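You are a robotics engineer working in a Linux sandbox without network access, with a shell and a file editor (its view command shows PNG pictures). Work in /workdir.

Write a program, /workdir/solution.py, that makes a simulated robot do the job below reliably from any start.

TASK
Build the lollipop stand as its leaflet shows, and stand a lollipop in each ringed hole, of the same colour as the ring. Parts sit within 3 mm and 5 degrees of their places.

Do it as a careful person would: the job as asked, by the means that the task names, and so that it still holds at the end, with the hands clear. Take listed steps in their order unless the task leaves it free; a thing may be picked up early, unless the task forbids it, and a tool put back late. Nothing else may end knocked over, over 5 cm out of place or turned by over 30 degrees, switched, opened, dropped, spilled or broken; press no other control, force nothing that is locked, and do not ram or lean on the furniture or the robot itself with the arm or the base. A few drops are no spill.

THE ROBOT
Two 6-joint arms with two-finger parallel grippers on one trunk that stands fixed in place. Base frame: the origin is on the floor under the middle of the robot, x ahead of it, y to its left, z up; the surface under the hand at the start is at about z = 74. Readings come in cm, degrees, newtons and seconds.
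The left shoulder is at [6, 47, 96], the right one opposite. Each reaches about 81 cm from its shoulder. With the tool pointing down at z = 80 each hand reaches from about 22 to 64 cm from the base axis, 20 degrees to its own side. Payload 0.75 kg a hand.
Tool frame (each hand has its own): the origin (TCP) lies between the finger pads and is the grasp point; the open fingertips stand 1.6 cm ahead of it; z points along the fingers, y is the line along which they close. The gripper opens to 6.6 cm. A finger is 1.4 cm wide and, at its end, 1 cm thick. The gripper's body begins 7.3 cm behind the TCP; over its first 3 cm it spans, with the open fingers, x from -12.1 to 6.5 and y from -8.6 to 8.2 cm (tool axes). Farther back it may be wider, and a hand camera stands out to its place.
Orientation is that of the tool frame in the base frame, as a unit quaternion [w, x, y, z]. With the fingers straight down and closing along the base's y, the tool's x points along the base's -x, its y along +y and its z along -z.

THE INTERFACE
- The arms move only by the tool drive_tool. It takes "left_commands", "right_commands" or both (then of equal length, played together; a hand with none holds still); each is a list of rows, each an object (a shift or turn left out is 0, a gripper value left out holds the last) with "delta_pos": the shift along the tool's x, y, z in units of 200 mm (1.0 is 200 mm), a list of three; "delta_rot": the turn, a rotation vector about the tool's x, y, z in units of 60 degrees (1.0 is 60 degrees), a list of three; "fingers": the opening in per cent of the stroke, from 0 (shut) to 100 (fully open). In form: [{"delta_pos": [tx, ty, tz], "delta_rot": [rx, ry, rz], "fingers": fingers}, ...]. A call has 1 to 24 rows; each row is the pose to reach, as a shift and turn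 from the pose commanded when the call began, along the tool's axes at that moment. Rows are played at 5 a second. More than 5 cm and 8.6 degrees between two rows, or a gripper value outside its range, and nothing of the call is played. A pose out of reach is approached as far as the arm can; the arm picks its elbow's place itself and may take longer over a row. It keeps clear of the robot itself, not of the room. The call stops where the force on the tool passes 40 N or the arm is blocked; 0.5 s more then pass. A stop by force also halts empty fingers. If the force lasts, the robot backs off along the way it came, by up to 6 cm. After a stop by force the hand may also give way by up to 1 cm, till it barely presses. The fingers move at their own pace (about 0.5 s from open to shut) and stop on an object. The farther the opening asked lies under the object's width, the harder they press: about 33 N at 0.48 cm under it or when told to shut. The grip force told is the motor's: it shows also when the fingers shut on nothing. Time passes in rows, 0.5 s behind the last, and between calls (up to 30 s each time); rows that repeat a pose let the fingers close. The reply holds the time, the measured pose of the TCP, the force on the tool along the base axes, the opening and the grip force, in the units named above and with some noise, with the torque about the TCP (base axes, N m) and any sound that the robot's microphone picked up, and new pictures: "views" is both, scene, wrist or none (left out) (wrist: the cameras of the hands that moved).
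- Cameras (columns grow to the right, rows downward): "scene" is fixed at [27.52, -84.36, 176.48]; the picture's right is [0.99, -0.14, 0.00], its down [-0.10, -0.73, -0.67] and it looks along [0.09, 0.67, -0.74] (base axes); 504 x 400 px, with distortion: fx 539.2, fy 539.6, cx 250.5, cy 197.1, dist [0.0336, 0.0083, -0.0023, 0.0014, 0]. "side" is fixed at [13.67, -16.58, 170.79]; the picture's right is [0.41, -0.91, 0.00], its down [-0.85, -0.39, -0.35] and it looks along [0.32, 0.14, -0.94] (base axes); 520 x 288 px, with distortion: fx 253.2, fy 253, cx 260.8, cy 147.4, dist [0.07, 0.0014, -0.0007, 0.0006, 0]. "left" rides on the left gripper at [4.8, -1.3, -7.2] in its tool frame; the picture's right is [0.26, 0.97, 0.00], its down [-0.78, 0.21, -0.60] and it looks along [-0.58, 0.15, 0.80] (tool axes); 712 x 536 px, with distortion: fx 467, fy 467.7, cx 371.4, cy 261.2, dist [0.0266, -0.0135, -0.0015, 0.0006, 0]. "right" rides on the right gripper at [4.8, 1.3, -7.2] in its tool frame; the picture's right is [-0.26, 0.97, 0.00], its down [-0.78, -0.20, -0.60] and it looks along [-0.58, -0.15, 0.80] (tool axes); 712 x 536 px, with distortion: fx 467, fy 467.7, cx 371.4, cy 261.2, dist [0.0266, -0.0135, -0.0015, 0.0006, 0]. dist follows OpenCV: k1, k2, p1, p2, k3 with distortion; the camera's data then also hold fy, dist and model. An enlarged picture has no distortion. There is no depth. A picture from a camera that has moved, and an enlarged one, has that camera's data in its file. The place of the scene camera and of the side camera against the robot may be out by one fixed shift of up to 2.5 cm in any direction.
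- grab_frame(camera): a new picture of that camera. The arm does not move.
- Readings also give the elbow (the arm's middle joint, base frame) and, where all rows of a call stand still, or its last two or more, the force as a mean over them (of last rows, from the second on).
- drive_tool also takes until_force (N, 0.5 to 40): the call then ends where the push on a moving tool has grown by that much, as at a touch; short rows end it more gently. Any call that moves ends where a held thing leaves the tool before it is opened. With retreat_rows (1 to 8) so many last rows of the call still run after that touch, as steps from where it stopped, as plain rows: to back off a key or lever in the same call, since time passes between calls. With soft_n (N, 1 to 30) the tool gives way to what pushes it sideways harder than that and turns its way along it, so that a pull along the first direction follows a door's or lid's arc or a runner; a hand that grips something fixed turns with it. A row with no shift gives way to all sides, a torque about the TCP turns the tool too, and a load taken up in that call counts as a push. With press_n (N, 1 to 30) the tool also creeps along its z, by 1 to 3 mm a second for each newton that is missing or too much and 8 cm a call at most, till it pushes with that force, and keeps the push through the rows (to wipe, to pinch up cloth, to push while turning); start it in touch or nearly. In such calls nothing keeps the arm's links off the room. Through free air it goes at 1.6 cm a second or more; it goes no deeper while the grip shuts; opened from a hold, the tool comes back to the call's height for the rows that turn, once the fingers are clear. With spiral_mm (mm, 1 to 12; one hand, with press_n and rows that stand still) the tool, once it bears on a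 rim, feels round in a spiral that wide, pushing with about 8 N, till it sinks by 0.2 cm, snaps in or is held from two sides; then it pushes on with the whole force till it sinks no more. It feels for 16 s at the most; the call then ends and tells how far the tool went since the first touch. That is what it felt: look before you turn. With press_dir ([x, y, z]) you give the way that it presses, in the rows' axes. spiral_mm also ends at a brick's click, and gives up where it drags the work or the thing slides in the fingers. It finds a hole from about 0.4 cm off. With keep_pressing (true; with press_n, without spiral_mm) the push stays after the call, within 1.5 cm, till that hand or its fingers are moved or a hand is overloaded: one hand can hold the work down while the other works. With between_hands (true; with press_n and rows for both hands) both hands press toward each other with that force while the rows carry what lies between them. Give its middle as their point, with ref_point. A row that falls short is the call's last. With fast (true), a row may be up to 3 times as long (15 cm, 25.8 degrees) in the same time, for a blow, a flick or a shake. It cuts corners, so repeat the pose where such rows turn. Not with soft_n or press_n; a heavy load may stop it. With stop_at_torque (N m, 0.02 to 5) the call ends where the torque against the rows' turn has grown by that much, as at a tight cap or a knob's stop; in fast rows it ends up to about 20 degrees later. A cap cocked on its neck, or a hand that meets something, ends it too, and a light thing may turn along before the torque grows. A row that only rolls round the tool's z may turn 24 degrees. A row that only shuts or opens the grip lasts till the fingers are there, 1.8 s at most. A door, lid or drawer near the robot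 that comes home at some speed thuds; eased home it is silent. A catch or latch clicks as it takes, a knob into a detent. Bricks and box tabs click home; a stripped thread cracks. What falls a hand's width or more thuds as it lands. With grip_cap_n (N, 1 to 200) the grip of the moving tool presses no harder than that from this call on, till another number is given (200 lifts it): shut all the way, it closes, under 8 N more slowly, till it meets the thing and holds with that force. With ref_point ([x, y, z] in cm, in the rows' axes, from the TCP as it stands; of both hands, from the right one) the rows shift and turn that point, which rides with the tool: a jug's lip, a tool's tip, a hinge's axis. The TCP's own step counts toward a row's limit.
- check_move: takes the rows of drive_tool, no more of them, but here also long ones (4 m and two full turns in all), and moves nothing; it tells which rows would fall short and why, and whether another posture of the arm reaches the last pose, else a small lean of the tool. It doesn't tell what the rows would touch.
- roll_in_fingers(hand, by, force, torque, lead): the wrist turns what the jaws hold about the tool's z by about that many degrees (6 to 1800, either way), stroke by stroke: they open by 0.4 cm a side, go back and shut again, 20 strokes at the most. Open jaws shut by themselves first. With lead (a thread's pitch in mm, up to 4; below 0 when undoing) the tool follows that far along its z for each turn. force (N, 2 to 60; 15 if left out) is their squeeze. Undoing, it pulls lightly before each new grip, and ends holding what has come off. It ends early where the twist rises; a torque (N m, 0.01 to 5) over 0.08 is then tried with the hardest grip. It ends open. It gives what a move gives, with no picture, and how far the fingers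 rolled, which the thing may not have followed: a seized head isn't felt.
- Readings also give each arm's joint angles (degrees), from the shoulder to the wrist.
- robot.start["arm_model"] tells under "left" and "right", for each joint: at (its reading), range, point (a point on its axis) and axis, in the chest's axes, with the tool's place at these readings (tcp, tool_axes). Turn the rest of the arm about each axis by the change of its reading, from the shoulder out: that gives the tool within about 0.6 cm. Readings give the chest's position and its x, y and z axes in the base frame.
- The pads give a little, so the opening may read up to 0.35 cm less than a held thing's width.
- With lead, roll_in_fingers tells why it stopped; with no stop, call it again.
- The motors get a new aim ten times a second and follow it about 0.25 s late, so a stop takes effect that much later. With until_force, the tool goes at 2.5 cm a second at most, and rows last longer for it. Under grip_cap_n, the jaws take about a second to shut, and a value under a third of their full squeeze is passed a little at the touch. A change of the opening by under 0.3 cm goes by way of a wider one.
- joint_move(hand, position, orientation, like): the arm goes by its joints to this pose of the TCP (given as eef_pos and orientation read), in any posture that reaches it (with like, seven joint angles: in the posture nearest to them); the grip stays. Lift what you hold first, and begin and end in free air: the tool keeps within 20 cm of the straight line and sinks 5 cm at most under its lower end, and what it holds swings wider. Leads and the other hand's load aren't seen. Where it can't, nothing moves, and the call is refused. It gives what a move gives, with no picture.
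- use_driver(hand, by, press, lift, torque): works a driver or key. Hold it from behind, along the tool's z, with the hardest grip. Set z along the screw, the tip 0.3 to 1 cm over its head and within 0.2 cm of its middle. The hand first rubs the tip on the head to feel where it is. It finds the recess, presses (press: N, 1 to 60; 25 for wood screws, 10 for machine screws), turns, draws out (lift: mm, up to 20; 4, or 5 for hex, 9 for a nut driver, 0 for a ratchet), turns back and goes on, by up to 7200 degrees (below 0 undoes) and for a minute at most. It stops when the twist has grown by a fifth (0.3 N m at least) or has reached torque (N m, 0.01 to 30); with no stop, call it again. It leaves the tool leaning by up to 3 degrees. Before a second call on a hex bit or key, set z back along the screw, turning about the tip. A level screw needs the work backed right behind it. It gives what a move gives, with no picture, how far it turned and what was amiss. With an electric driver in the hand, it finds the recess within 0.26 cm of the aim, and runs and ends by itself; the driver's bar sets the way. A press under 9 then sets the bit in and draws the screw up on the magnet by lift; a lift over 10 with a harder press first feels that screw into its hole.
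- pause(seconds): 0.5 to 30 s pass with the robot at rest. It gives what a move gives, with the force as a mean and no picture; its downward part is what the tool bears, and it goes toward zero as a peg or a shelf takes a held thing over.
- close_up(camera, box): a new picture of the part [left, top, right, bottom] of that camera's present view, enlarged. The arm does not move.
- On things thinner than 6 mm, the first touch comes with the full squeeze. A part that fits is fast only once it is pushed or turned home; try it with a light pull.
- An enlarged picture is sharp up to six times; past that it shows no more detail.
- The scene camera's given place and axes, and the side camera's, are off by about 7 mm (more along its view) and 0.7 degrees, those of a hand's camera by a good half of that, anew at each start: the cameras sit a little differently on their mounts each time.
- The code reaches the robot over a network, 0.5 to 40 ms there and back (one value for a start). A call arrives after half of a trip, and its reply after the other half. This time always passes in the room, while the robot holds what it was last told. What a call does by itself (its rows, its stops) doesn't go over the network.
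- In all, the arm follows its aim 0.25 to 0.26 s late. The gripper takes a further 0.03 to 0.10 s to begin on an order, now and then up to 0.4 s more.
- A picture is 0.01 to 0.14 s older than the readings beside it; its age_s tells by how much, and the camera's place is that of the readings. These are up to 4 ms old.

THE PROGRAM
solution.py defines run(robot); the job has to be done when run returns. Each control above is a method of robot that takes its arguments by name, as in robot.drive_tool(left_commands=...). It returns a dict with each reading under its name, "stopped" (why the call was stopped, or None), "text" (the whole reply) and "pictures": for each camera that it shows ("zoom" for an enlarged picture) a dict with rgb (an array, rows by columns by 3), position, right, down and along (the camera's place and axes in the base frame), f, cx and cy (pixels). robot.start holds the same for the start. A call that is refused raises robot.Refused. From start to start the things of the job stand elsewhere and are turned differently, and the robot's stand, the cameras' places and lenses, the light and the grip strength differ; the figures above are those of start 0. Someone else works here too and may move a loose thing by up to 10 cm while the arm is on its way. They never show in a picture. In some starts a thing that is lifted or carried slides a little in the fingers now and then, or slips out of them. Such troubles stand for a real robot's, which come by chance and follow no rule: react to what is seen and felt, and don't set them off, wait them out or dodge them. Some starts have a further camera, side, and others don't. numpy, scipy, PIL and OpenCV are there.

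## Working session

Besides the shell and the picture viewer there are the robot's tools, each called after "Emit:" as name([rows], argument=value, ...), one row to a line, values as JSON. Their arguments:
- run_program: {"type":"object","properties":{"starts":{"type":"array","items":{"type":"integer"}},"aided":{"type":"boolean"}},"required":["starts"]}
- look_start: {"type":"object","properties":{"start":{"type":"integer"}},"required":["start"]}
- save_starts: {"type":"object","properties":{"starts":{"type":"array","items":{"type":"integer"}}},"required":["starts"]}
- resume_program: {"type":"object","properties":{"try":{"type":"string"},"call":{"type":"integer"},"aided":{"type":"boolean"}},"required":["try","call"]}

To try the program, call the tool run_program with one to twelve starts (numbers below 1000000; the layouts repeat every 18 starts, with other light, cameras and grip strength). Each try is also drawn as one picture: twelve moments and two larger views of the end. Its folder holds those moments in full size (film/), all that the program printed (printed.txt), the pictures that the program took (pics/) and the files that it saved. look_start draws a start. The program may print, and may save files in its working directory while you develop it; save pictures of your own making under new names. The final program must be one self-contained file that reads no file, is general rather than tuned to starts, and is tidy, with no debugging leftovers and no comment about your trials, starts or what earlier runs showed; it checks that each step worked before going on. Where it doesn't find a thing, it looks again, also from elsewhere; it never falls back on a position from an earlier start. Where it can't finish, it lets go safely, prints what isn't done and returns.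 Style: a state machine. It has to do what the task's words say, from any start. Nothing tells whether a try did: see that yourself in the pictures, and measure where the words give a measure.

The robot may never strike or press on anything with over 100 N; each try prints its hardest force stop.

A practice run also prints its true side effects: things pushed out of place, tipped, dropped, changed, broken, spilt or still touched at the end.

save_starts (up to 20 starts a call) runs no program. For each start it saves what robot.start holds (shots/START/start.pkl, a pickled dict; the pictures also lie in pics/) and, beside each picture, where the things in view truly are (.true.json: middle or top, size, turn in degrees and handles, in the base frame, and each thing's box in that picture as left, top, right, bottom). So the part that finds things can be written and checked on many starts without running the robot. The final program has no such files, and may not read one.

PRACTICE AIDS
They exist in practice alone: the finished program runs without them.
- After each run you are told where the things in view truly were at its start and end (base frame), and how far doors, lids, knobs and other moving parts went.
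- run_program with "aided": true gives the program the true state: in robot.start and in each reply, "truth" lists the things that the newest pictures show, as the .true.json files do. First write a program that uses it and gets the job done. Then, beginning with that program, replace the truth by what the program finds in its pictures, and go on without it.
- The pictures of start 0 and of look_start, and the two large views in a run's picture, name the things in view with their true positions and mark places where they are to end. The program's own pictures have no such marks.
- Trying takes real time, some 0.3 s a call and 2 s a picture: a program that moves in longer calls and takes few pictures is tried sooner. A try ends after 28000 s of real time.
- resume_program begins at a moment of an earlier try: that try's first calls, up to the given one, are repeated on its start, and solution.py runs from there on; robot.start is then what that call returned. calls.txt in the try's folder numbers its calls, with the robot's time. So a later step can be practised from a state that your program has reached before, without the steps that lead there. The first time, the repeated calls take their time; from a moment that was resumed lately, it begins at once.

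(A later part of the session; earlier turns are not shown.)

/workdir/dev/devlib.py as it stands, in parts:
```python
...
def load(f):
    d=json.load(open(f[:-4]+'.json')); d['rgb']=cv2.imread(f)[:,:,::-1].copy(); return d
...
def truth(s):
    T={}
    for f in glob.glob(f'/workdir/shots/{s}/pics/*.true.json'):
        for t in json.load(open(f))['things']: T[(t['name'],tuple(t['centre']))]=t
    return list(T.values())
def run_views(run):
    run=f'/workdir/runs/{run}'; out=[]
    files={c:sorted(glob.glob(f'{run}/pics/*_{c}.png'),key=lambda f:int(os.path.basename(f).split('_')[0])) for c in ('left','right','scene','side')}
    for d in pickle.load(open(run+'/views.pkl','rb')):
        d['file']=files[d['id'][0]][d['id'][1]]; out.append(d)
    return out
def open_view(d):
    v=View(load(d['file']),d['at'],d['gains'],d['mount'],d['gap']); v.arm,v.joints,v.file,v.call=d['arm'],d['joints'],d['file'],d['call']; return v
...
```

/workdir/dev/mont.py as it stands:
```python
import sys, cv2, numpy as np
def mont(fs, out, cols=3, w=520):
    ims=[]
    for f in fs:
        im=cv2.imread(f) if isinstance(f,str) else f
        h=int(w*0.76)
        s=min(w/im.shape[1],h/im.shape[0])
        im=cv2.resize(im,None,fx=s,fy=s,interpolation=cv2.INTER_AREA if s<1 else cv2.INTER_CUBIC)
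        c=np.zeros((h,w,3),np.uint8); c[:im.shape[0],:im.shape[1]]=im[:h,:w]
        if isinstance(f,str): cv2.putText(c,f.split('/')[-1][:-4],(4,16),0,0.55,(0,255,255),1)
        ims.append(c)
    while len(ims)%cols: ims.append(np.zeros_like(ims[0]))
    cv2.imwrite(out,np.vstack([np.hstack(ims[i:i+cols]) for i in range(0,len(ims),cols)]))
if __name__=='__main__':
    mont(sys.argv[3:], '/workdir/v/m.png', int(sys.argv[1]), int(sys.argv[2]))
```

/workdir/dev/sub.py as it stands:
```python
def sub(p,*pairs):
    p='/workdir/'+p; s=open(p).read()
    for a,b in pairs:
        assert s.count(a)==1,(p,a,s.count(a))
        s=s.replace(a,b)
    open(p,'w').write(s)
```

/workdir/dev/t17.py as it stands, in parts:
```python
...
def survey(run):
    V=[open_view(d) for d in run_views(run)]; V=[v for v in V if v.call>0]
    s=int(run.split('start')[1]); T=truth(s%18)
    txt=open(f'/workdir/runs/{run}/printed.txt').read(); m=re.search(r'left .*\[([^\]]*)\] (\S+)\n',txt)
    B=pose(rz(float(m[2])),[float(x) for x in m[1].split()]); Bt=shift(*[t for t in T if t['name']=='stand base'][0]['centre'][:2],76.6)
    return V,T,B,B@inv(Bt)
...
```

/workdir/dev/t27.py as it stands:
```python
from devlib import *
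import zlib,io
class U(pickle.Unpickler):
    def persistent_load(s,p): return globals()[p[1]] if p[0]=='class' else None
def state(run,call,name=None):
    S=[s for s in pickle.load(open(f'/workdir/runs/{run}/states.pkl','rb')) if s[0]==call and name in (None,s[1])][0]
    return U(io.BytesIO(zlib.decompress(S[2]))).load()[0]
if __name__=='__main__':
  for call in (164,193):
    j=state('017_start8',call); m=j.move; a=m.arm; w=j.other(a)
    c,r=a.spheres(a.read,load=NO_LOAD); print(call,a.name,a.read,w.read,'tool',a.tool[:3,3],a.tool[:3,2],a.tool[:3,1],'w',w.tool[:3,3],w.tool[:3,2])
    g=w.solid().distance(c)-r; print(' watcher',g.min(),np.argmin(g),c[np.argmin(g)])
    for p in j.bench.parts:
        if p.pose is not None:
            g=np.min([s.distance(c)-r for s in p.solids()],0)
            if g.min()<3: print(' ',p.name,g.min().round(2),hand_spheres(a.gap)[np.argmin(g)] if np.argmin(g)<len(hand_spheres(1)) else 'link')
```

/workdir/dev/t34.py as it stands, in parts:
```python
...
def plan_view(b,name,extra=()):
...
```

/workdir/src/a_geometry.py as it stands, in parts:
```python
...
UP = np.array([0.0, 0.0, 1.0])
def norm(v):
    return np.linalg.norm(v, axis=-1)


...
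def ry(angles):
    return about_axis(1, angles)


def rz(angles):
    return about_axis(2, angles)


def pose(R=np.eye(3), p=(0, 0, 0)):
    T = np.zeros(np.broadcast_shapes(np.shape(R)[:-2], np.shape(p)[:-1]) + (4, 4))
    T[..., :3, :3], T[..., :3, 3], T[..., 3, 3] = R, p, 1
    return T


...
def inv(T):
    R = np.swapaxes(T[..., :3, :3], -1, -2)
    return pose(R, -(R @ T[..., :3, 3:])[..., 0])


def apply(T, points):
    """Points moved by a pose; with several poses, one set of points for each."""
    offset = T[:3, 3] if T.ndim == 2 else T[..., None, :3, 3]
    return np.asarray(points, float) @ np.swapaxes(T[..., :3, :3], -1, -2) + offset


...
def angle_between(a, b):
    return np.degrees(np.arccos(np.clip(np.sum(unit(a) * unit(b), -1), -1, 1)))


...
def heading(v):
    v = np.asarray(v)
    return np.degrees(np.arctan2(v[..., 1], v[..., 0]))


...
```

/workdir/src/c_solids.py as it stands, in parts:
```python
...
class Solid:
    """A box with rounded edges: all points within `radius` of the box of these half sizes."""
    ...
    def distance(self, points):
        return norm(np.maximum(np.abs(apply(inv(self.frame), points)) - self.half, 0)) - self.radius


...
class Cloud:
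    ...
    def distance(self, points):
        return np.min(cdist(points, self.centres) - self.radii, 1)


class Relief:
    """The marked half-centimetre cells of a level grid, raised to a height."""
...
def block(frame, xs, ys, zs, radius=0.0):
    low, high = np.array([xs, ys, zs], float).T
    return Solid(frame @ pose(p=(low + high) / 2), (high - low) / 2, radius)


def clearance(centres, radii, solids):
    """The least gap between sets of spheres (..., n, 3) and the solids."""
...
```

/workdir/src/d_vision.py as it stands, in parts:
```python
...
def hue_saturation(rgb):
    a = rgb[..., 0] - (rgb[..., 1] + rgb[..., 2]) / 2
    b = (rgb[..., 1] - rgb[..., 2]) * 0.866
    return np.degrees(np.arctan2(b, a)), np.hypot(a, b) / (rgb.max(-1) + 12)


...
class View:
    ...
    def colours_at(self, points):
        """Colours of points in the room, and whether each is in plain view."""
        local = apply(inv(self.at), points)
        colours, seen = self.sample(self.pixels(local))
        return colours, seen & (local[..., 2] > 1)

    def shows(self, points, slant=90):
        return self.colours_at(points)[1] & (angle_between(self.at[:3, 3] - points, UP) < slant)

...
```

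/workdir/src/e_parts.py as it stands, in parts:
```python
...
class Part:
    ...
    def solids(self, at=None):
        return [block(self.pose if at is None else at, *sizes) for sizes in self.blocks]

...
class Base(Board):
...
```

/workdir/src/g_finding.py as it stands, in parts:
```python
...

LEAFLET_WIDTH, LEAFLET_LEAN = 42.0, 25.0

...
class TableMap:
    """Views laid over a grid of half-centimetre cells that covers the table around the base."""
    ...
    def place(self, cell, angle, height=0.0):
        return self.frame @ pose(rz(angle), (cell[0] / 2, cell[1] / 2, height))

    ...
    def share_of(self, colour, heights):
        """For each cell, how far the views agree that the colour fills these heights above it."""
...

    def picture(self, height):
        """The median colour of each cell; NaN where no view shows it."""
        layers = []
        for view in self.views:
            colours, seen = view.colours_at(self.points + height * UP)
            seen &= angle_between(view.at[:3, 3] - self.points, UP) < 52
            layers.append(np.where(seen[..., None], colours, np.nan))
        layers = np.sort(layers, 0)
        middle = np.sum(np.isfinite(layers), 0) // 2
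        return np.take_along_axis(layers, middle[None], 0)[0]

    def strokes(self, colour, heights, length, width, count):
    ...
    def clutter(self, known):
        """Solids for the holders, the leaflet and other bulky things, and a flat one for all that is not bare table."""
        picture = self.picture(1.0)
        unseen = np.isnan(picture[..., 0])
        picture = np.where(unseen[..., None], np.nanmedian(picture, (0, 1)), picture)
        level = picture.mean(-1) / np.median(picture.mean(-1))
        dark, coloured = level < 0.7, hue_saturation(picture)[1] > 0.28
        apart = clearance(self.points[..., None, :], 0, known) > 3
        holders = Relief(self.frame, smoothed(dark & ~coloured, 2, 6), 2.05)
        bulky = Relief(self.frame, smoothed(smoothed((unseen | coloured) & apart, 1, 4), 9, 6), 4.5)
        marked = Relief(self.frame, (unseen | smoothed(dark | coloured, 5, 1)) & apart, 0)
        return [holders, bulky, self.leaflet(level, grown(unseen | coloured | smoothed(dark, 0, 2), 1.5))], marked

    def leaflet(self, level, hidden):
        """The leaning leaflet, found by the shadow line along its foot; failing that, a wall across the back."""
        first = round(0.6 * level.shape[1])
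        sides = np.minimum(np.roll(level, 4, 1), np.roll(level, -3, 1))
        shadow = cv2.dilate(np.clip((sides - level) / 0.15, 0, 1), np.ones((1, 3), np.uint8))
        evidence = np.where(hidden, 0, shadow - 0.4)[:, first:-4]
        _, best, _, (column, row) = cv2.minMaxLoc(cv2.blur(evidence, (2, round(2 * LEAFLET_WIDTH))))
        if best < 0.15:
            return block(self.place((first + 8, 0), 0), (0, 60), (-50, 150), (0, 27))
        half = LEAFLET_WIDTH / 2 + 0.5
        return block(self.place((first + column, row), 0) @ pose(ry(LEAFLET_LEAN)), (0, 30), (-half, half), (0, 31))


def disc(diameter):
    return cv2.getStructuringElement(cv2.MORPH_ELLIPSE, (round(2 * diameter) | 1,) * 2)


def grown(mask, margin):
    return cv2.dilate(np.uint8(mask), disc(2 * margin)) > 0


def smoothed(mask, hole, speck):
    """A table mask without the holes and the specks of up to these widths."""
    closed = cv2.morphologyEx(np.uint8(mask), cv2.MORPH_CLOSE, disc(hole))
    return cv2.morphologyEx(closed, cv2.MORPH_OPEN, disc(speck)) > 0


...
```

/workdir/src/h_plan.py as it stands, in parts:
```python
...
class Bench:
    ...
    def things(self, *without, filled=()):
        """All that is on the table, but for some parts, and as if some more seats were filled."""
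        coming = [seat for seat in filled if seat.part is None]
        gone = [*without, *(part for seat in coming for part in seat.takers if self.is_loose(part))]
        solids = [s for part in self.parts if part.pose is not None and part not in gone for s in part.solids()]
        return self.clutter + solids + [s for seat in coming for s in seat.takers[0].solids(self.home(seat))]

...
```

```bash
grep -v '^$' /tmp/top.txt | sed -n '11,32p' | cut -c1-100; cd /workdir/dev; cat > t38.py <<'E'
from t27 import *
import t34
def job_of(run):
    S=[s for s in pickle.load(open(f'/workdir/runs/{run}/states.pkl','rb')) if s[1]=='choose'][0]
    return U(io.BytesIO(zlib.decompress(S[2]))).load()[0]
R19=['019_start%d'%n for n in (18,20,23,24,25,27,29,30,31)]
if __name__=='__main__':
    ims=[]
    for r in R19:
        j=job_of(r); im=t34.plan_view(j.bench,'%s L%d'%(r[-2:],int(r[-2:])%18)); ims.append(cv2.resize(im,None,fx=.66,fy=.66,interpolation=cv2.INTER_AREA))
    cv2.imwrite('/workdir/v/m.png',np.vstack([np.hstack(ims[k:k+3]) for k in range(0,9,3)]))
E
rm -f ../v/m.png; python3 t38.py
```

```text
    6 root       0 -20       0      0      0 I   0.0   0.0   0:00.00 kworker/R+
%Cpu(s):  0.0 us,  4.5 sy,  0.0 ni, 95.5 id,  0.0 wa,  0.0 hi,  0.0 si,  0.0 st 
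MiB Mem :   3987.2 total,   2694.8 free,   1155.2 used,    363.4 buff/cache     
MiB Swap:      0.0 total,      0.0 free,      0.0 used.   2832.1 avail Mem 
  PID USER      PR  NI    VIRT    RES    SHR S  %CPU  %MEM     TIME+ COMMAND
 4557 agent     20   0  442876 124936  58044 S   4.6   3.1   0:01.23 python3.13
    1 root      10 -10   73192  20080   9164 S   0.0   0.5   0:36.46 process_a+
    2 root      20   0       0      0      0 S   0.0   0.0   0:00.01 kthreadd
    3 root      20   0       0      0      0 S   0.0   0.0   0:00.00 pool_work+
    4 root       0 -20       0      0      0 I   0.0   0.0   0:00.00 kworker/R+
    5 root       0 -20       0      0      0 I   0.0   0.0   0:00.00 kworker/R+
    6 root       0 -20       0      0      0 I   0.0   0.0   0:00.00 kworker/R+
%Cpu(s):  0.0 us,  2.5 sy,  0.0 ni, 97.5 id,  0.0 wa,  0.0 hi,  0.0 si,  0.0 st 
MiB Mem :   3987.2 total,   2053.5 free,   1768.6 used,    391.9 buff/cache     
MiB Swap:      0.0 total,      0.0 free,      0.0 used.   2218.6 avail Mem 
  PID USER      PR  NI    VIRT    RES    SHR S  %CPU  %MEM     TIME+ COMMAND
 4553 agent     20   0  567040 217084  58508 S   4.9   5.3   0:04.13 python3.13
    1 root      10 -10   74012  20752   9164 S   0.0   0.5   0:37.11 process_a+
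    2 root      20   0       0      0      0 S   0.0   0.0   0:00.01 kthreadd
    3 root      20   0       0      0      0 S   0.0   0.0   0:00.00 pool_work+
    4 root       0 -20       0      0      0 I   0.0   0.0   0:00.00 kworker/R+
    5 root       0 -20       0      0      0 I   0.0   0.0   0:00.00 kworker/R+
```

View /workdir/v/m.png

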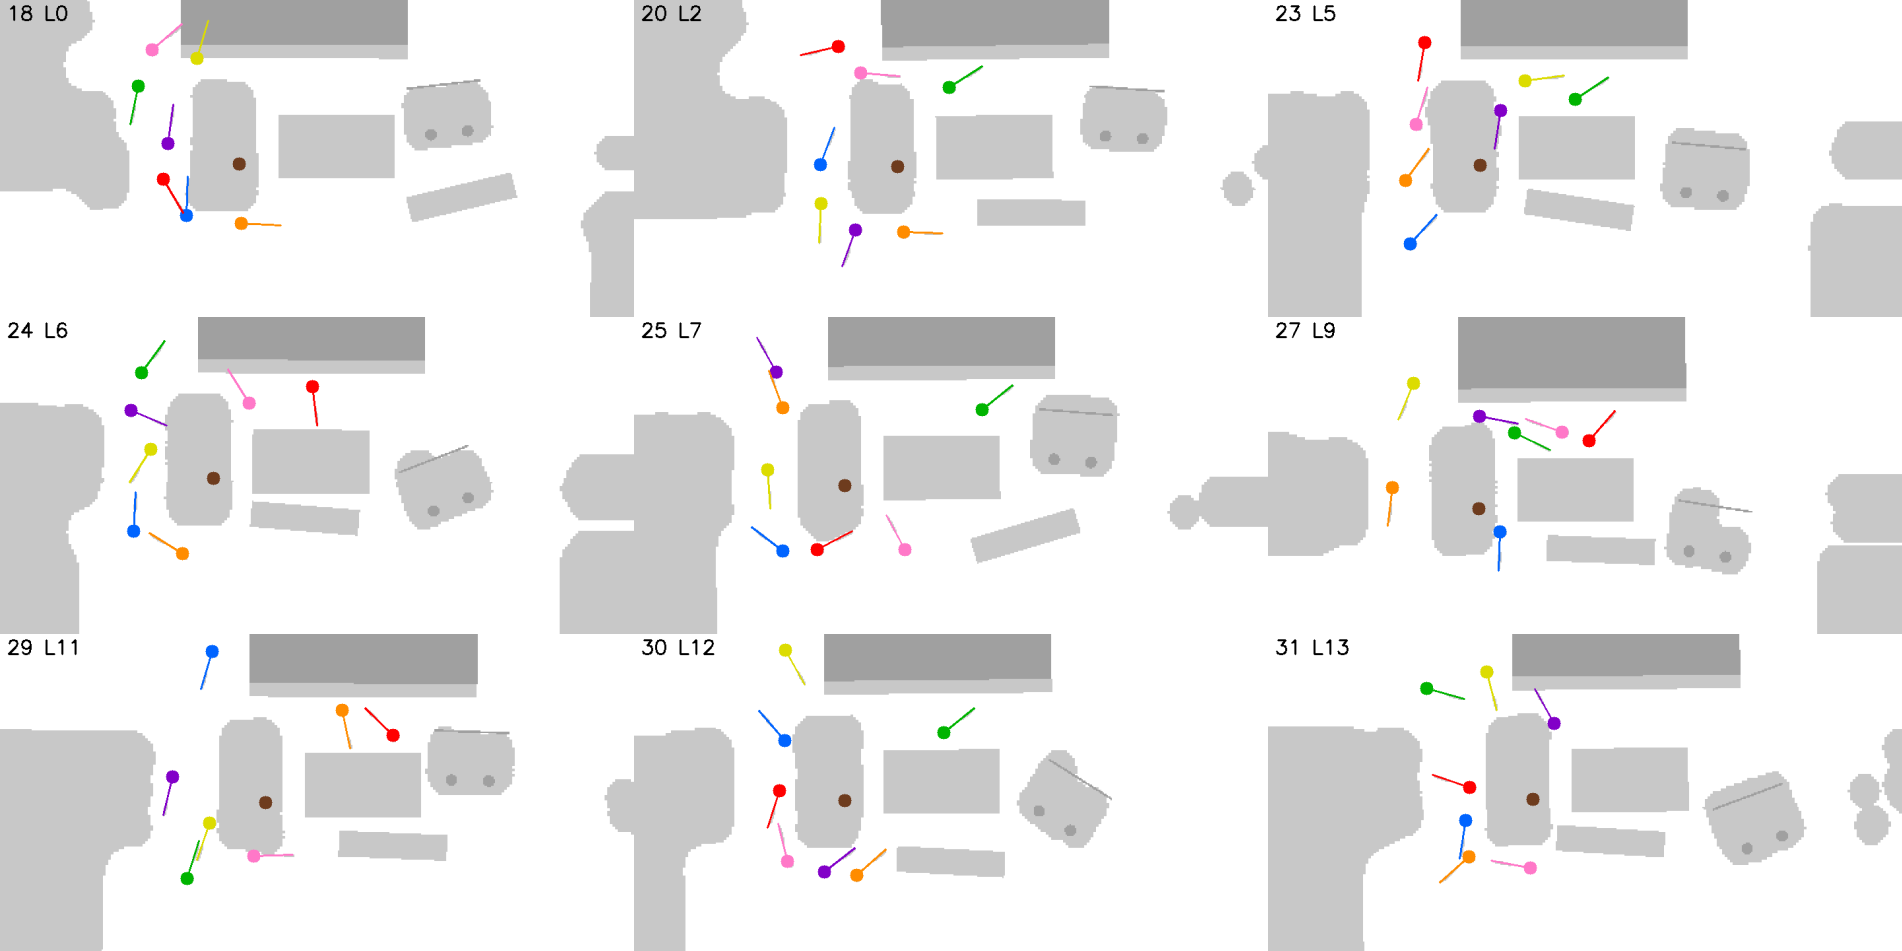

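```bash
cd /workdir/dev; cat > t39.py <<'E'
from t38 import *
def table_of(run):
    j=job_of(run); V=[open_view(d) for d in run_views(run)]; k=[s[0] for s in pickle.load(open(f'/workdir/runs/{run}/states.pkl','rb')) if s[1]=='choose'][0]
    V=[v for v in V if 0<v.call<=k and v.joints is not None]; return j,TableMap(j.base.pose,V)
def up(im): return cv2.resize(np.clip(np.nan_to_num(im),0,255).astype(np.uint8).transpose(1,0,2)[::-1,::-1,::-1],None,fx=3,fy=3,interpolation=cv2.INTER_NEAREST)
if __name__=='__main__':
  rows=[]
  for r in ('019_start18','019_start23','019_start27','019_start29'):
    j,t=table_of(r); L=[]
    for v in t.views:
        c,s=v.colours_at(t.points+2*UP); L.append(np.where(s[...,None],c,np.nan))
    L=np.array(L); lv=L.mean(-1); o=np.argsort(np.where(np.isfinite(lv),-lv,1),0); n=np.isfinite(lv).sum(0); k=np.take_along_axis(o,(n//5)[None],0)
    rows.append(np.hstack([up(t.picture(1.0)),up(t.picture(0.2)),up(np.take_along_axis(L,k[...,None],0)[0])]))
  cv2.imwrite('/workdir/v/m.png',np.vstack(rows))
E
rm -f ../v/m.png; python3 t39.py
```

```text
(no output)
```

View /workdir/v/m.png

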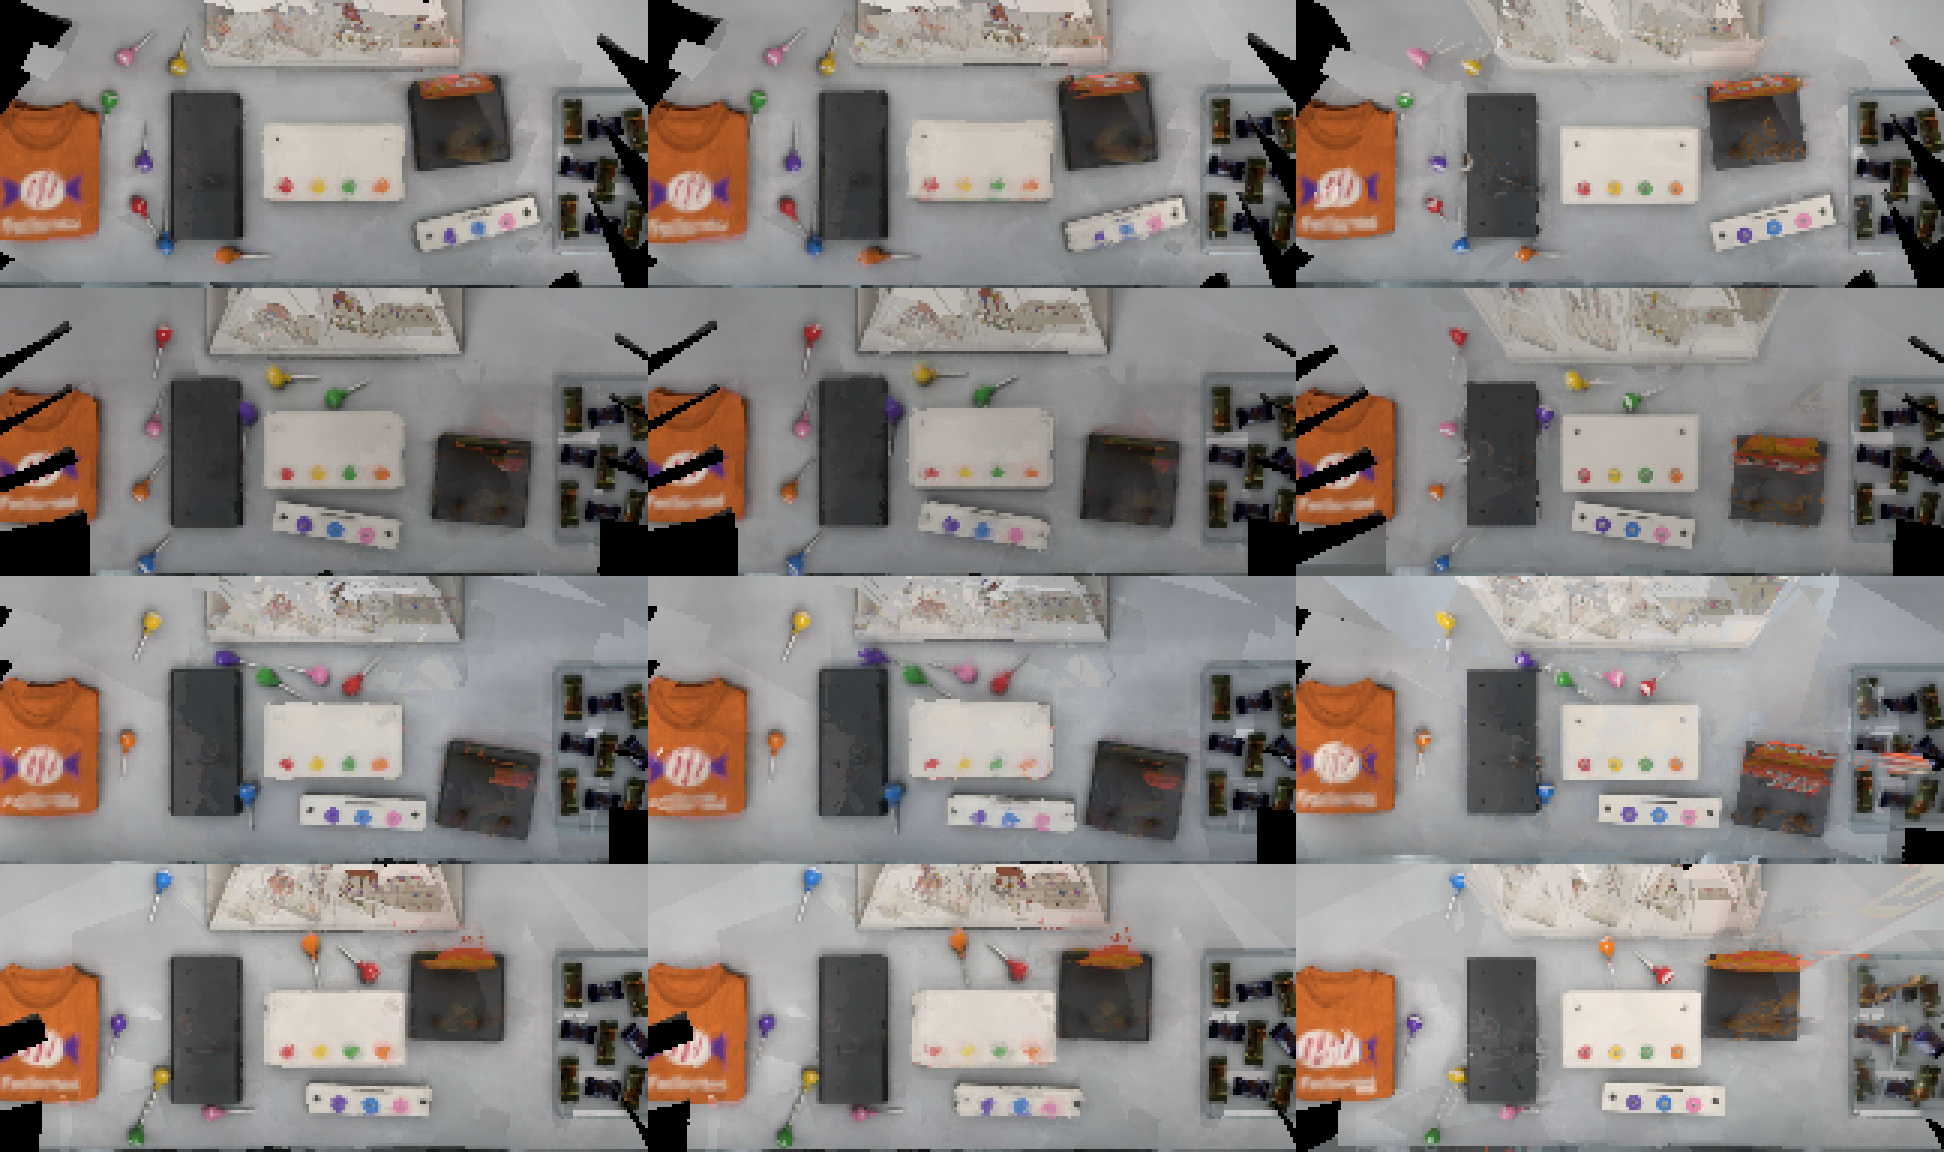

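```bash
cd /workdir/dev; python3 - <<'E'
from sub import sub
sub('src/g_finding.py',
('''    def picture(self, height):
        """The median colour of each cell; NaN where no view shows it."""
        layers = []
        for view in self.views:
            colours, seen = view.colours_at(self.points + height * UP)
            seen &= angle_between(view.at[:3, 3] - self.points, UP) < 52
            layers.append(np.where(seen[..., None], colours, np.nan))
        layers = np.sort(layers, 0)
        middle = np.sum(np.isfinite(layers), 0) // 2
        return np.take_along_axis(layers, middle[None], 0)[0]
''','''    def picture(self, height, rank=0.5):
        """The colour of each cell, by default its median over the views; NaN where no view shows it."""
        layers = []
        for view in self.views:
            colours, seen = view.colours_at(self.points + height * UP)
            seen &= angle_between(view.at[:3, 3] - self.points, UP) < 52
            layers.append(np.where(seen[..., None], colours, np.nan))
        layers = np.sort(layers, 0)
        return np.take_along_axis(layers, (rank * np.sum(np.isfinite(layers), 0)).astype(int)[None], 0)[0]
'''),
('''        holders = Relief(self.frame, smoothed(dark & ~coloured, 2, 6), 2.05)
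''',''),
('''        return [holders, bulky, self.leaflet(level, grown(unseen | coloured | smoothed(dark, 0, 2), 1.5))], marked

    def leaflet(self, level, hidden):
        """The leaning leaflet, found by the shadow line along its foot; failing that, a wall across the back."""
        first = round(0.6 * level.shape[1])
''','''        leaflet = self.leaflet(picture, grown(unseen | coloured | smoothed(dark, 0, 2), 1.5))
        return [*self.holders(), bulky, leaflet], marked

    def holders(self):
        """A block for each dark slab."""
        picture = self.picture(HOLDER_HEIGHT, 0.6)
        dark = picture.mean(-1) < 0.62 * np.nanmedian(picture.mean(-1))
        slabs = smoothed(smoothed(dark & (hue_saturation(picture)[1] < 0.2), 0, 1), 1.5, 0)
        slabs &= grown(smoothed(slabs, 0, 5), 1.2)
        for contour in cv2.findContours(np.uint8(slabs), cv2.RETR_EXTERNAL, cv2.CHAIN_APPROX_SIMPLE)[0]:
            cell, size, angle = cv2.minAreaRect(contour)
            half = (*(np.array(size) + 0.6) / 4, HOLDER_HEIGHT / 2)
            yield Solid(self.place(cell, angle, HOLDER_HEIGHT / 2), half)

    def leaflet(self, picture, hidden):
        """The leaning leaflet, found by its creamy paper and the shadow at its foot; else a wall across the back."""
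        level = picture.mean(-1) / np.median(picture.mean(-1))
        warmth = cv2.blur(np.float32((picture[..., 0] - picture[..., 2]) / picture.mean(-1)), (3, 3))
        paper = np.clip((np.roll(warmth, -4, 1) - np.roll(warmth, 3, 1)) / 0.05, 0, 1)
        first = round(0.6 * level.shape[1])
'''),
("np.where(hidden, 0, shadow - 0.4)","np.where(hidden, 0, (shadow + paper) / 2 - 0.35)"),
("LEAFLET_WIDTH, LEAFLET_LEAN = 42.0, 25.0","LEAFLET_WIDTH, LEAFLET_LEAN, HOLDER_HEIGHT = 42.0, 25.0, 2.0"))
E
cat > t40.py <<'E'
from t39 import *
import t17
for r in R19+t17.RUNS:
    if r in R19: j,t=table_of(r); B=j.base.pose; known=j.bench.things()[len(j.bench.clutter):]
    else: V,T,B,W=t17.survey(r); t=TableMap(B,V); b=Base('b'); b.pose=B; known=b.solids()
    C,m=t.clutter(known); out=[]
    for s in C[:-2]:
        F=inv(B)@s.frame; h=np.array(s.half[:2]); out.append('%s %s a%.0f'%(F[:2,3].round(1),(2*np.sort(h)).round(1),(heading(F[:3,0])+45)%90-45))
    s=C[-1]; foot=apply(inv(B)@s.frame,(-s.half[0],0,-s.half[2])); print(r,'leaflet',foot[:2].round(1),s.half[1],'|','; '.join(out))
E
python3 t40.py
```

```text
019_start18 leaflet [17.  6.] 21.5 | [-0.  21.5] [13.3 24.3] a0; [  7.  -20.5] [ 9.6 16.5] a5
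019_start20 leaflet [16.5  1. ] 21.5 | [ 0.2 21. ] [12.3 24.8] a0; [  6.  -24.4] [ 9.7 16.8] a-6
019_start23 leaflet [16.5  0.5] 21.5 | [ 0.2 21.3] [12.8 23.8] a0; [ -5.7 -24.3] [10.4 16.4] a-12
019_start24 leaflet [16.5 -0. ] 21.5 | [ 0.2 21.2] [12.8 23.8] a0; [ -4.7 -25.1] [11.2 16.8] a21
019_start25 leaflet [16.5  0.5] 21.5 | [ 0.  21.3] [12.8 24.3] a0; [  4.6 -25.3] [11.6 16. ] a2
019_start27 leaflet [17.  0.] 21.5 | [ 0.5 21.2] [12.8 24.3] a0; [ -8.5 -23. ] [ 9.5 13.7] a45
019_start29 leaflet [16.5  1. ] 21.5 | [-0.5 21.5] [13.3 25.3] a0; [  5.3 -20.2] [10.3 16.7] a-2
019_start30 leaflet [16.5  0.5] 21.5 | [ 0. 21.] [13.3 24.3] a0; [ -4.1 -22.5] [10.3 13.8] a-36
019_start31 leaflet [17.   0.5] 21.5 | [ 0. 21.] [13.3 24.3] a0; [ -9.4 -23.6] [11.4 17.3] a9
010_start0 leaflet [16.5  1. ] 21.5 | [-0.2 21.2] [12.8 24.8] a0; [  6.4 -20.3] [10.5 16.6] a4
010_start10 leaflet [16.5  0. ] 21.5 | [-0.2 21.2] [12.8 23.8] a0; [  4.3 -25.7] [10.4 16.9] a3
011_start1 leaflet [16.5 -6. ] 21.5 | [-0.  21.2] [12.8 24.3] a0; [ -6.2 -24.6] [11.3 16.7] a15
011_start13 leaflet [16.5  0.5] 21.5 | [ 0. 21.] [13.3 24.3] a0; [ -9.  -24.4] [10.8 15.8] a22
011_start17 leaflet [16.   2.5] 21.5 | [-5.2 20.2] [12.8 24.8] a0; [  2.  -20.2] [12.3 16.8] a0
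011_start2 leaflet [16.5  4. ] 21.5 | [ 0.2 21. ] [12.3 24.8] a0; [  5.2 -24.6] [11.  16.5] a-4
011_start3 leaflet [16.5  1. ] 21.5 | [ 0.  21.2] [12.8 24.3] a0; [  6.  -23.5] [ 9.7 16.6] a-16
011_start4 leaflet [17.   0.5] 21.5 | [ 0.  21.2] [12.8 24.3] a0; [ -3.1 -22.7] [ 9.8 16.4] a-30
011_start6 leaflet [17. -0.] 21.5 | [ 0.2 21.3] [12.8 23.8] a0; [ -4.5 -25.3] [12.6 16.8] a27
011_start7 leaflet [17.   1.5] 21.5 | [-0.2 21.3] [12.8 24.8] a0; [  5.7 -25.2] [ 9.  15.5] a-5
```

```bash
cd /workdir/dev; python3 -c "
from devlib import *
print({(t['name'],tuple(t['size'])) for n in range(18) for t in truth(n) if 'holder' in t['name']})"; cat > t41.py <<'E'
from t39 import *
rows=[]
for r in ('019_start18','019_start23','019_start27','019_start29','019_start31'):
    j,t=table_of(r); P=t.picture(2.0,0.85); lv=P.mean(-1)/np.nanmedian(P.mean(-1))
    print(r,'across',lv[136:164,45].round(2)[::1][[0,1,2,3,4,5,6,20,21,22,23,24,25,26,27]] if 0 else lv[130:166,40:50].mean(1).round(2))
    M=t.picture(1.0); l0=M.mean(-1)/np.nanmedian(M.mean(-1))
    old=smoothed((l0<.7)&(hue_saturation(M)[1]<.28),2,5); new=smoothed(grown(old,1)&(lv<.58),2,1.5)
    w=np.clip(np.nan_to_num(M),0,255); o=w.copy(); o[new]=o[new]*.5+(0,120,0)
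    Q=t.picture(0.2); wm=(Q[...,0]-Q[...,2])/Q.mean(-1)
    rows.append(np.hstack([up(P),up(o),up((128+wm*1000)[...,None]*np.ones(3))]))
cv2.imwrite('/workdir/v/m.png',np.vstack(rows))
E
rm -f ../v/m.png; python3 t41.py
```

```text
{('parts holder', (15.0, 14.0, 2.0)), ('lollipop holder', (11.2, 24.0, 2.0))}
019_start18 across [0.96 0.96 0.97 0.96 0.9  0.74 0.44 0.48 0.47 0.46 0.45 0.44 0.45 0.46 0.45 0.5  0.5  0.48 0.45 0.69 0.53 0.46 0.52 0.46 0.48 0.49 0.5  0.5  0.44 0.32 0.78 0.95 1.01 1.05 1.04 1.01]
019_start23 across [0.87 0.87 0.91 0.94 0.8  0.8  0.42 0.42 0.42 0.42 0.4  0.4  0.41 0.4  0.41 0.41 0.45 0.48 0.49 0.5  0.64 0.59 0.59 0.51 0.54 0.55 0.55 0.55 0.43 0.77 0.89 0.94 0.96 1.05 1.12 1.11]
019_start27 across [0.96 0.96 0.95 0.94 0.9  0.8  0.51 0.49 0.48 0.46 0.45 0.43 0.43 0.44 0.43 0.43 0.44 0.45 0.47 0.47 0.5  0.55 0.5  0.49 0.51 0.53 0.53 0.54 0.56 0.99 0.99 1.03 1.1  1.16 1.18 1.19]
019_start29 across [0.95 0.94 0.93 0.92 0.89 0.87 0.43 0.49 0.48 0.46 0.43 0.43 0.45 0.45 0.45 0.45 0.45 0.45 0.47 0.48 0.51 0.54 0.56 0.59 0.65 0.61 0.61 0.62 0.45 0.95 1.01 1.11 1.15 1.17 1.19 1.2 ]
019_start31 across [0.97 0.98 0.99 0.98 0.96 0.93 0.57 0.49 0.49 0.5  0.5  0.49 0.54 0.55 0.55 0.57 0.57 0.57 0.58 0.58 0.59 0.6  0.61 0.59 0.59 0.63 0.64 0.64 0.62 0.97 1.03 1.11 1.11 1.1  1.08 1.1 ]
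```

View /workdir/v/m.png

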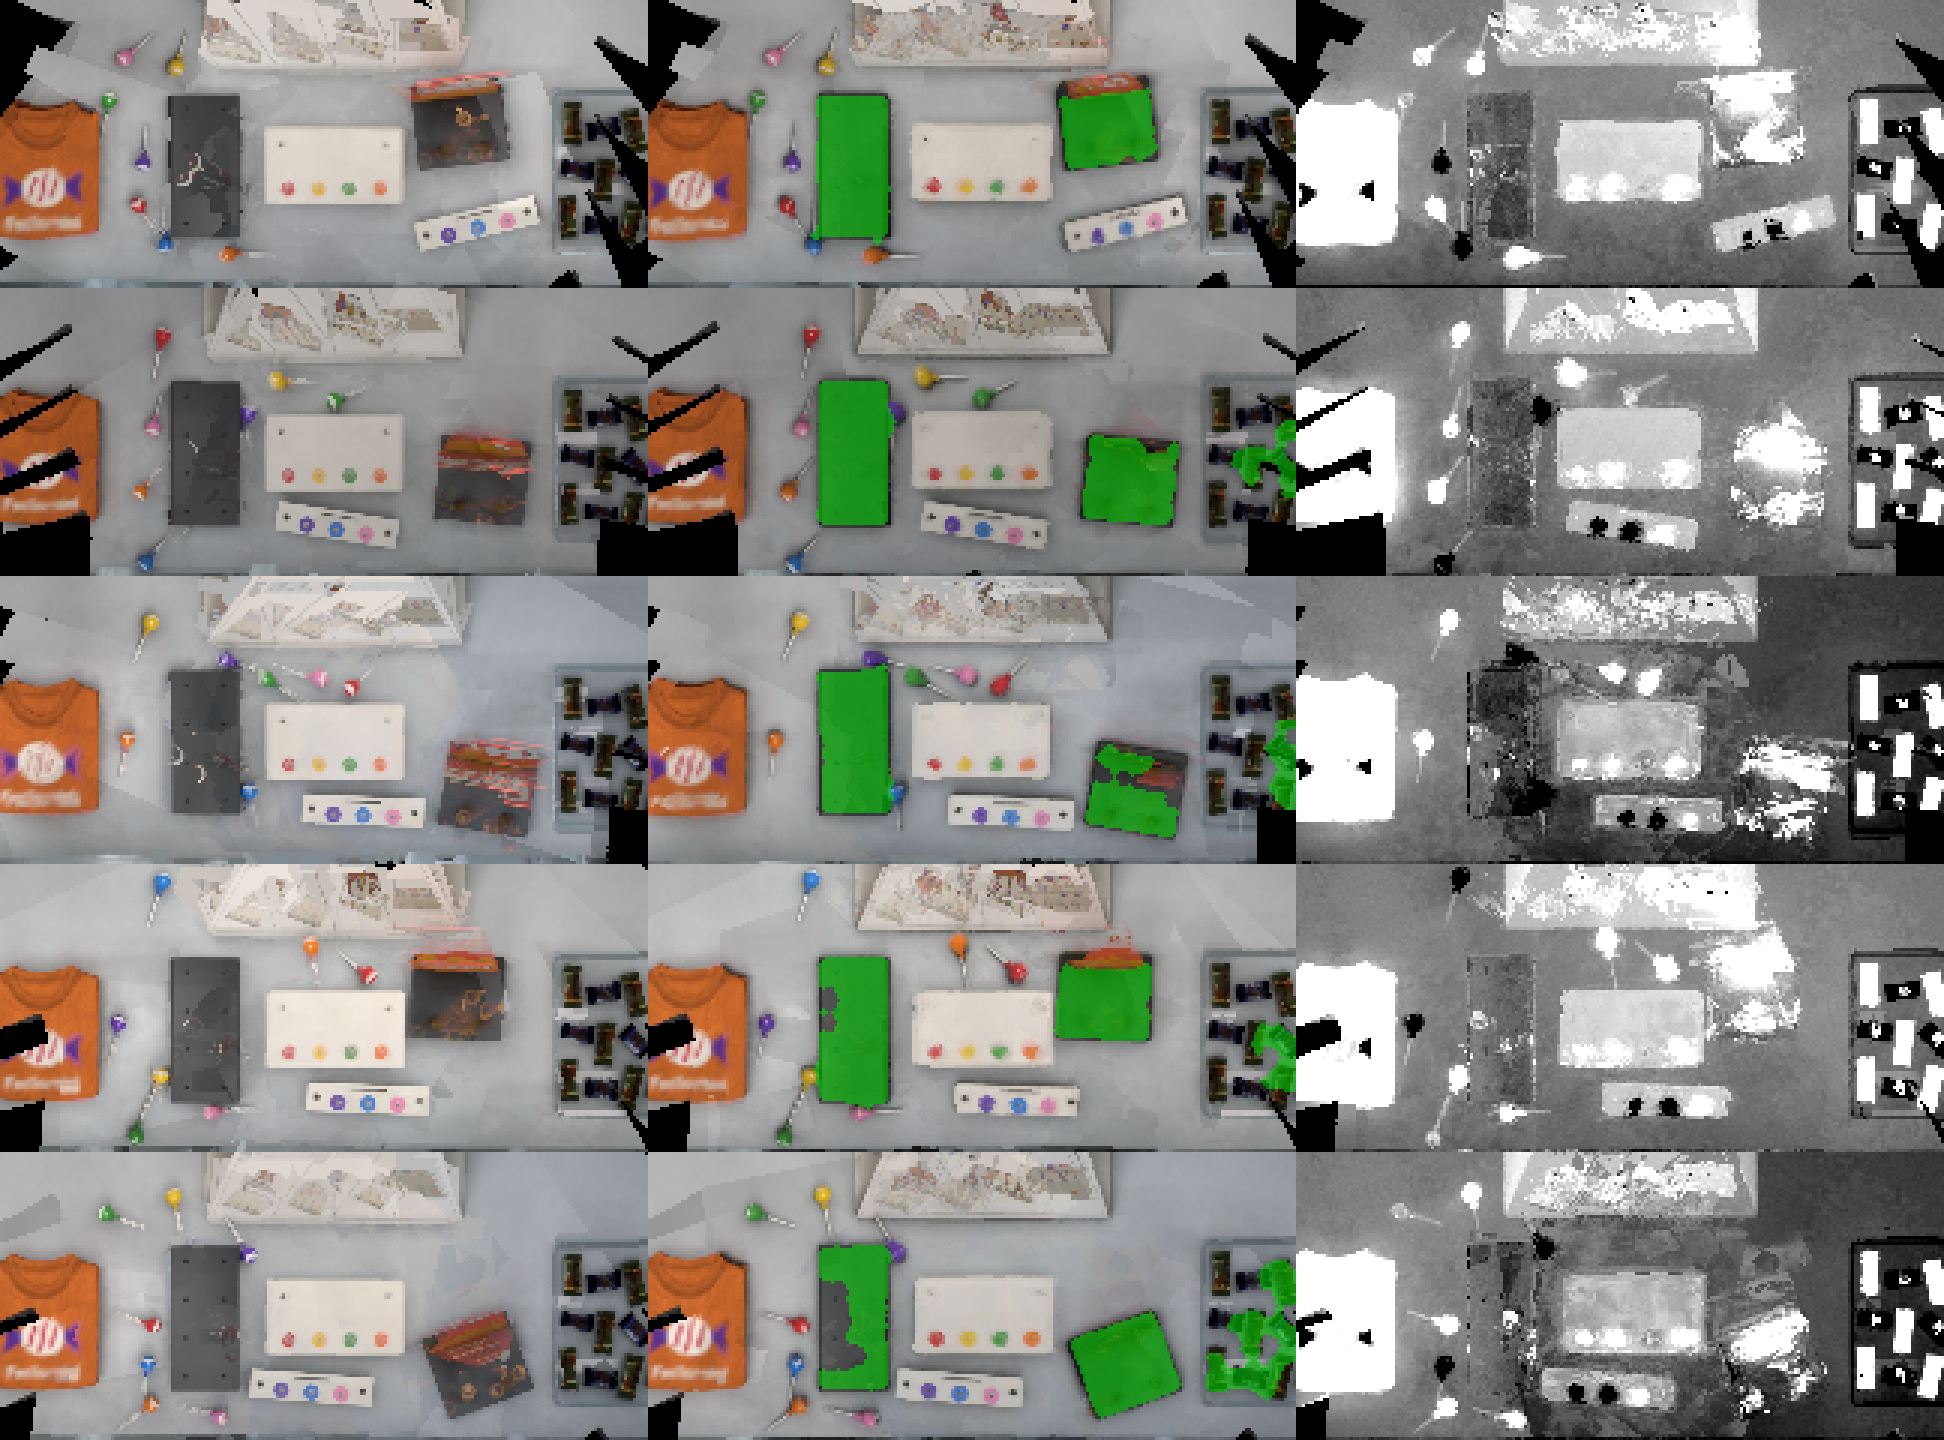

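```bash
cd /workdir/dev; python3 - <<'E'
import re
p='/workdir/src/g_finding.py'; s=open(p).read()
a=s.index("    def picture(self"); b=s.index("def disc(")
s=s[:a]+'''    def picture(self, height):
        """The median colour of each cell, and the cells that no view shows."""
        layers = []
        for view in self.views:
            colours, seen = view.colours_at(self.points + height * UP)
            seen &= angle_between(view.at[:3, 3] - self.points, UP) < 52
            layers.append(np.where(seen[..., None], colours, np.nan))
        layers = np.sort(layers, 0)
        picture = np.take_along_axis(layers, np.sum(np.isfinite(layers), 0)[None] // 2, 0)[0]
        return np.where(np.isnan(picture), np.nanmedian(picture, (0, 1)), picture), np.isnan(picture[..., 0])

    def matches(self, shares, length, width, rounding, count):
        """The best places (cell, angle) of an oblong with rounded corners whose shares exceed those around it."""
        half = math.ceil(math.hypot(length, width)) + 6
        offsets = np.stack(np.meshgrid(*[np.arange(-half, half + 1) / 2] * 2), -1)
        angles = np.arange(0, 180, min(40 / length, 5) if length > 2 * rounding else 180)
        responses = []
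        for angle in angles:
            beyond = np.abs(offsets @ rz(angle)[:2, :2]) - np.array([length, width]) / 2 + rounding
            outside = norm(np.maximum(beyond, 0)) - rounding
            inner, outer = outside <= 0, (outside > 0.7 * rounding) & (outside < 0.7 * rounding + 1.5)
            responses.append(cv2.filter2D(shares, -1, inner / inner.sum() - outer / outer.sum(),
                                          borderType=cv2.BORDER_CONSTANT))
        best, turns, found = np.max(responses, 0), np.argmax(responses, 0), []
        for _ in range(count):
            _, value, _, cell = cv2.minMaxLoc(best)
            if value > 0.15:
                found.append((cell, angles[turns[cell[::-1]]]))
            cv2.circle(best, cell, 6, 0, -1)
        return found

    def strokes(self, colour, heights, length, width, count):
        return self.matches(self.share_of(colour, heights), length, width, width / 2, count)

    def clutter(self, known):
        """Solids for the holders, the leaflet and other bulky things, and a flat one for all that is not bare table."""
        picture, unseen = self.picture(1.5)
        level, coloured = picture.mean(-1) / np.median(picture.mean(-1)), hue_saturation(picture)[1] > 0.28
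        darkness, holders = np.clip((0.8 - level) / 0.25, 0, 1 - 0.7 * coloured), []
        for size in HOLDERS:
            for cell, angle in self.matches(darkness, *size[:2], 0, 1):
                holders.append(Solid(self.place(cell, angle, size[2] / 2), np.array(size) / 2 + [0.1, 0.1, 0]))
                darkness[holders[-1].distance(self.points) < 1] = 0
        apart = clearance(self.points[..., None, :], 0, known) > 3
        bulky = Relief(self.frame, smoothed(smoothed((unseen | coloured) & apart, 1, 4), 9, 6), 4.5)
        marked = Relief(self.frame, (unseen | smoothed((level < 0.7) | coloured, 5, 1)) & apart, 0)
        return [*holders, bulky, self.leaflet()], marked

    def leaflet(self):
        """The leaning leaflet, found by the foot of its creamy paper; failing that, a wall across the back."""
        picture, _ = self.picture(0.2)
        warmth = (picture[..., 0] - picture[..., 2]) / picture.mean(-1)
        paper = np.float32(smoothed(warmth > np.median(warmth) + 0.035, 0, 1))
        first = round(0.6 * paper.shape[1])
        step = np.mean([np.roll(paper, -k, 1) - np.roll(paper, k + 1, 1) for k in range(4)], 0)[:, first:-4]
        _, best, _, (column, row) = cv2.minMaxLoc(cv2.blur(step, (1, round(2 * LEAFLET_WIDTH))))
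        if best < 0.4:
            return block(self.place((first + 8, 0), 0), (0, 60), (-50, 150), (0, 27))
        half = LEAFLET_WIDTH / 2 + 0.5
        foot = self.place((first + column - 0.5, row), 0)
        return block(foot @ pose(ry(LEAFLET_LEAN)), (0, 30), (-half, half), (0, 31))


'''+s[b:]
s=s.replace("LEAFLET_WIDTH, LEAFLET_LEAN, HOLDER_HEIGHT = 42.0, 25.0, 2.0","LEAFLET_WIDTH, LEAFLET_LEAN = 42.0, 25.0\nHOLDERS = (24.0, 11.2, 2.0), (15.0, 14.0, 2.0)")
open(p,'w').write(s)
p='t40.py'; s=open(p).read()
s=s.replace("    s=C[-1];","    T=[x for x in truth(int(r.split('start')[1])%18)]; bc=[x for x in T if x['name']=='stand base'][0]['centre']; out+=['(%s a%.0f)'%((np.array(x['centre'])-bc)[:2].round(1),(x['yaw']+45)%90-45) for x in T if x['name']=='parts holder']\n    s=C[-1];").replace("'%s %s a%.0f'%(F[:2,3].round(1),(2*np.sort(h)).round(1),","'%s a%.0f'%(F[:2,3].round(1),")
open(p,'w').write(s)
E
python3 t40.py
```

```text
019_start18 leaflet [16.8  0.5] 21.5 | [-0. 22.] a-0; [  7.  -21.5] a6
019_start20 leaflet [17.7 13. ] 21.5 | [ 0.  21.5] a0; [  6. -25.] a-2
019_start23 leaflet [16.8  0. ] 21.5 | [-0.  21.5] a0; [ -4. -23.] a-4
019_start24 leaflet [16.7 -0. ] 21.5 | [ 0.  21.5] a0; [ -4.  -23.5] a21
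019_start25 leaflet [17.3  0. ] 21.5 | [ 0.  21.5] a0; [  6. -26.] a-1; ([  5.8 -25.1] a-5)
019_start27 leaflet [17.8 14. ] 21.5 | [ 0.  21.5] a0; [ -8.  -25.5] a-7; ([ -7.9 -25.6] a-9)
019_start29 leaflet [16.8  0.5] 21.5 | [-0.  21.5] a0; [  5. -20.] a-2
019_start30 leaflet [17.2 -0. ] 21.5 | [ 0. 21.] a0; [ -3.5 -23.5] a-34; ([ -3.8 -23.8] a-33)
019_start31 leaflet [17.3  6. ] 21.5 | [ 0.  21.5] a0; [ -7. -25.] a19
010_start0 leaflet [16.8  1. ] 21.5 | [ 0.  21.5] a0; [  6.5 -19.5] a1
010_start10 leaflet [16.8 -0. ] 21.5 | [ 0.  21.5] a0; [  5. -24.] a8; ([  4.9 -25.9] a7)
011_start1 leaflet [17.2 -6. ] 21.5 | [-0.  21.5] a0; [ -5. -23.] a13; ([ -4.9 -24.3] a14)
011_start13 leaflet [16.7 -1. ] 21.5 | [ 0. 22.] a0; [ -7.5 -24. ] a17
011_start17 leaflet [16.7  2.5] 21.5 | [-5.5 21. ] a0; [  3. -19.] a-1; ([  3. -21.] a-1)
011_start2 leaflet [17.2  0.5] 21.5 | [ 0.  21.5] a0; [  6. -25.] a-2
011_start3 leaflet [17.2  0.5] 21.5 | [-0. 22.] a0; [  5.5 -24. ] a-15; ([  6.1 -23.8] a-15)
011_start4 leaflet [19.8  0.5] 21.5 | [ 0.  21.5] a0; [ -3.  -23.5] a-23; ([ -2.6 -23.3] a-24)
011_start6 leaflet [16.7  0.5] 21.5 | [-0.  21.5] a0; [ -4.  -24.5] a22
011_start7 leaflet [17.3  0.5] 21.5 | [ 0.  21.5] a0; [  5. -25.] a-2; ([  5.8 -25.1] a-5)
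```

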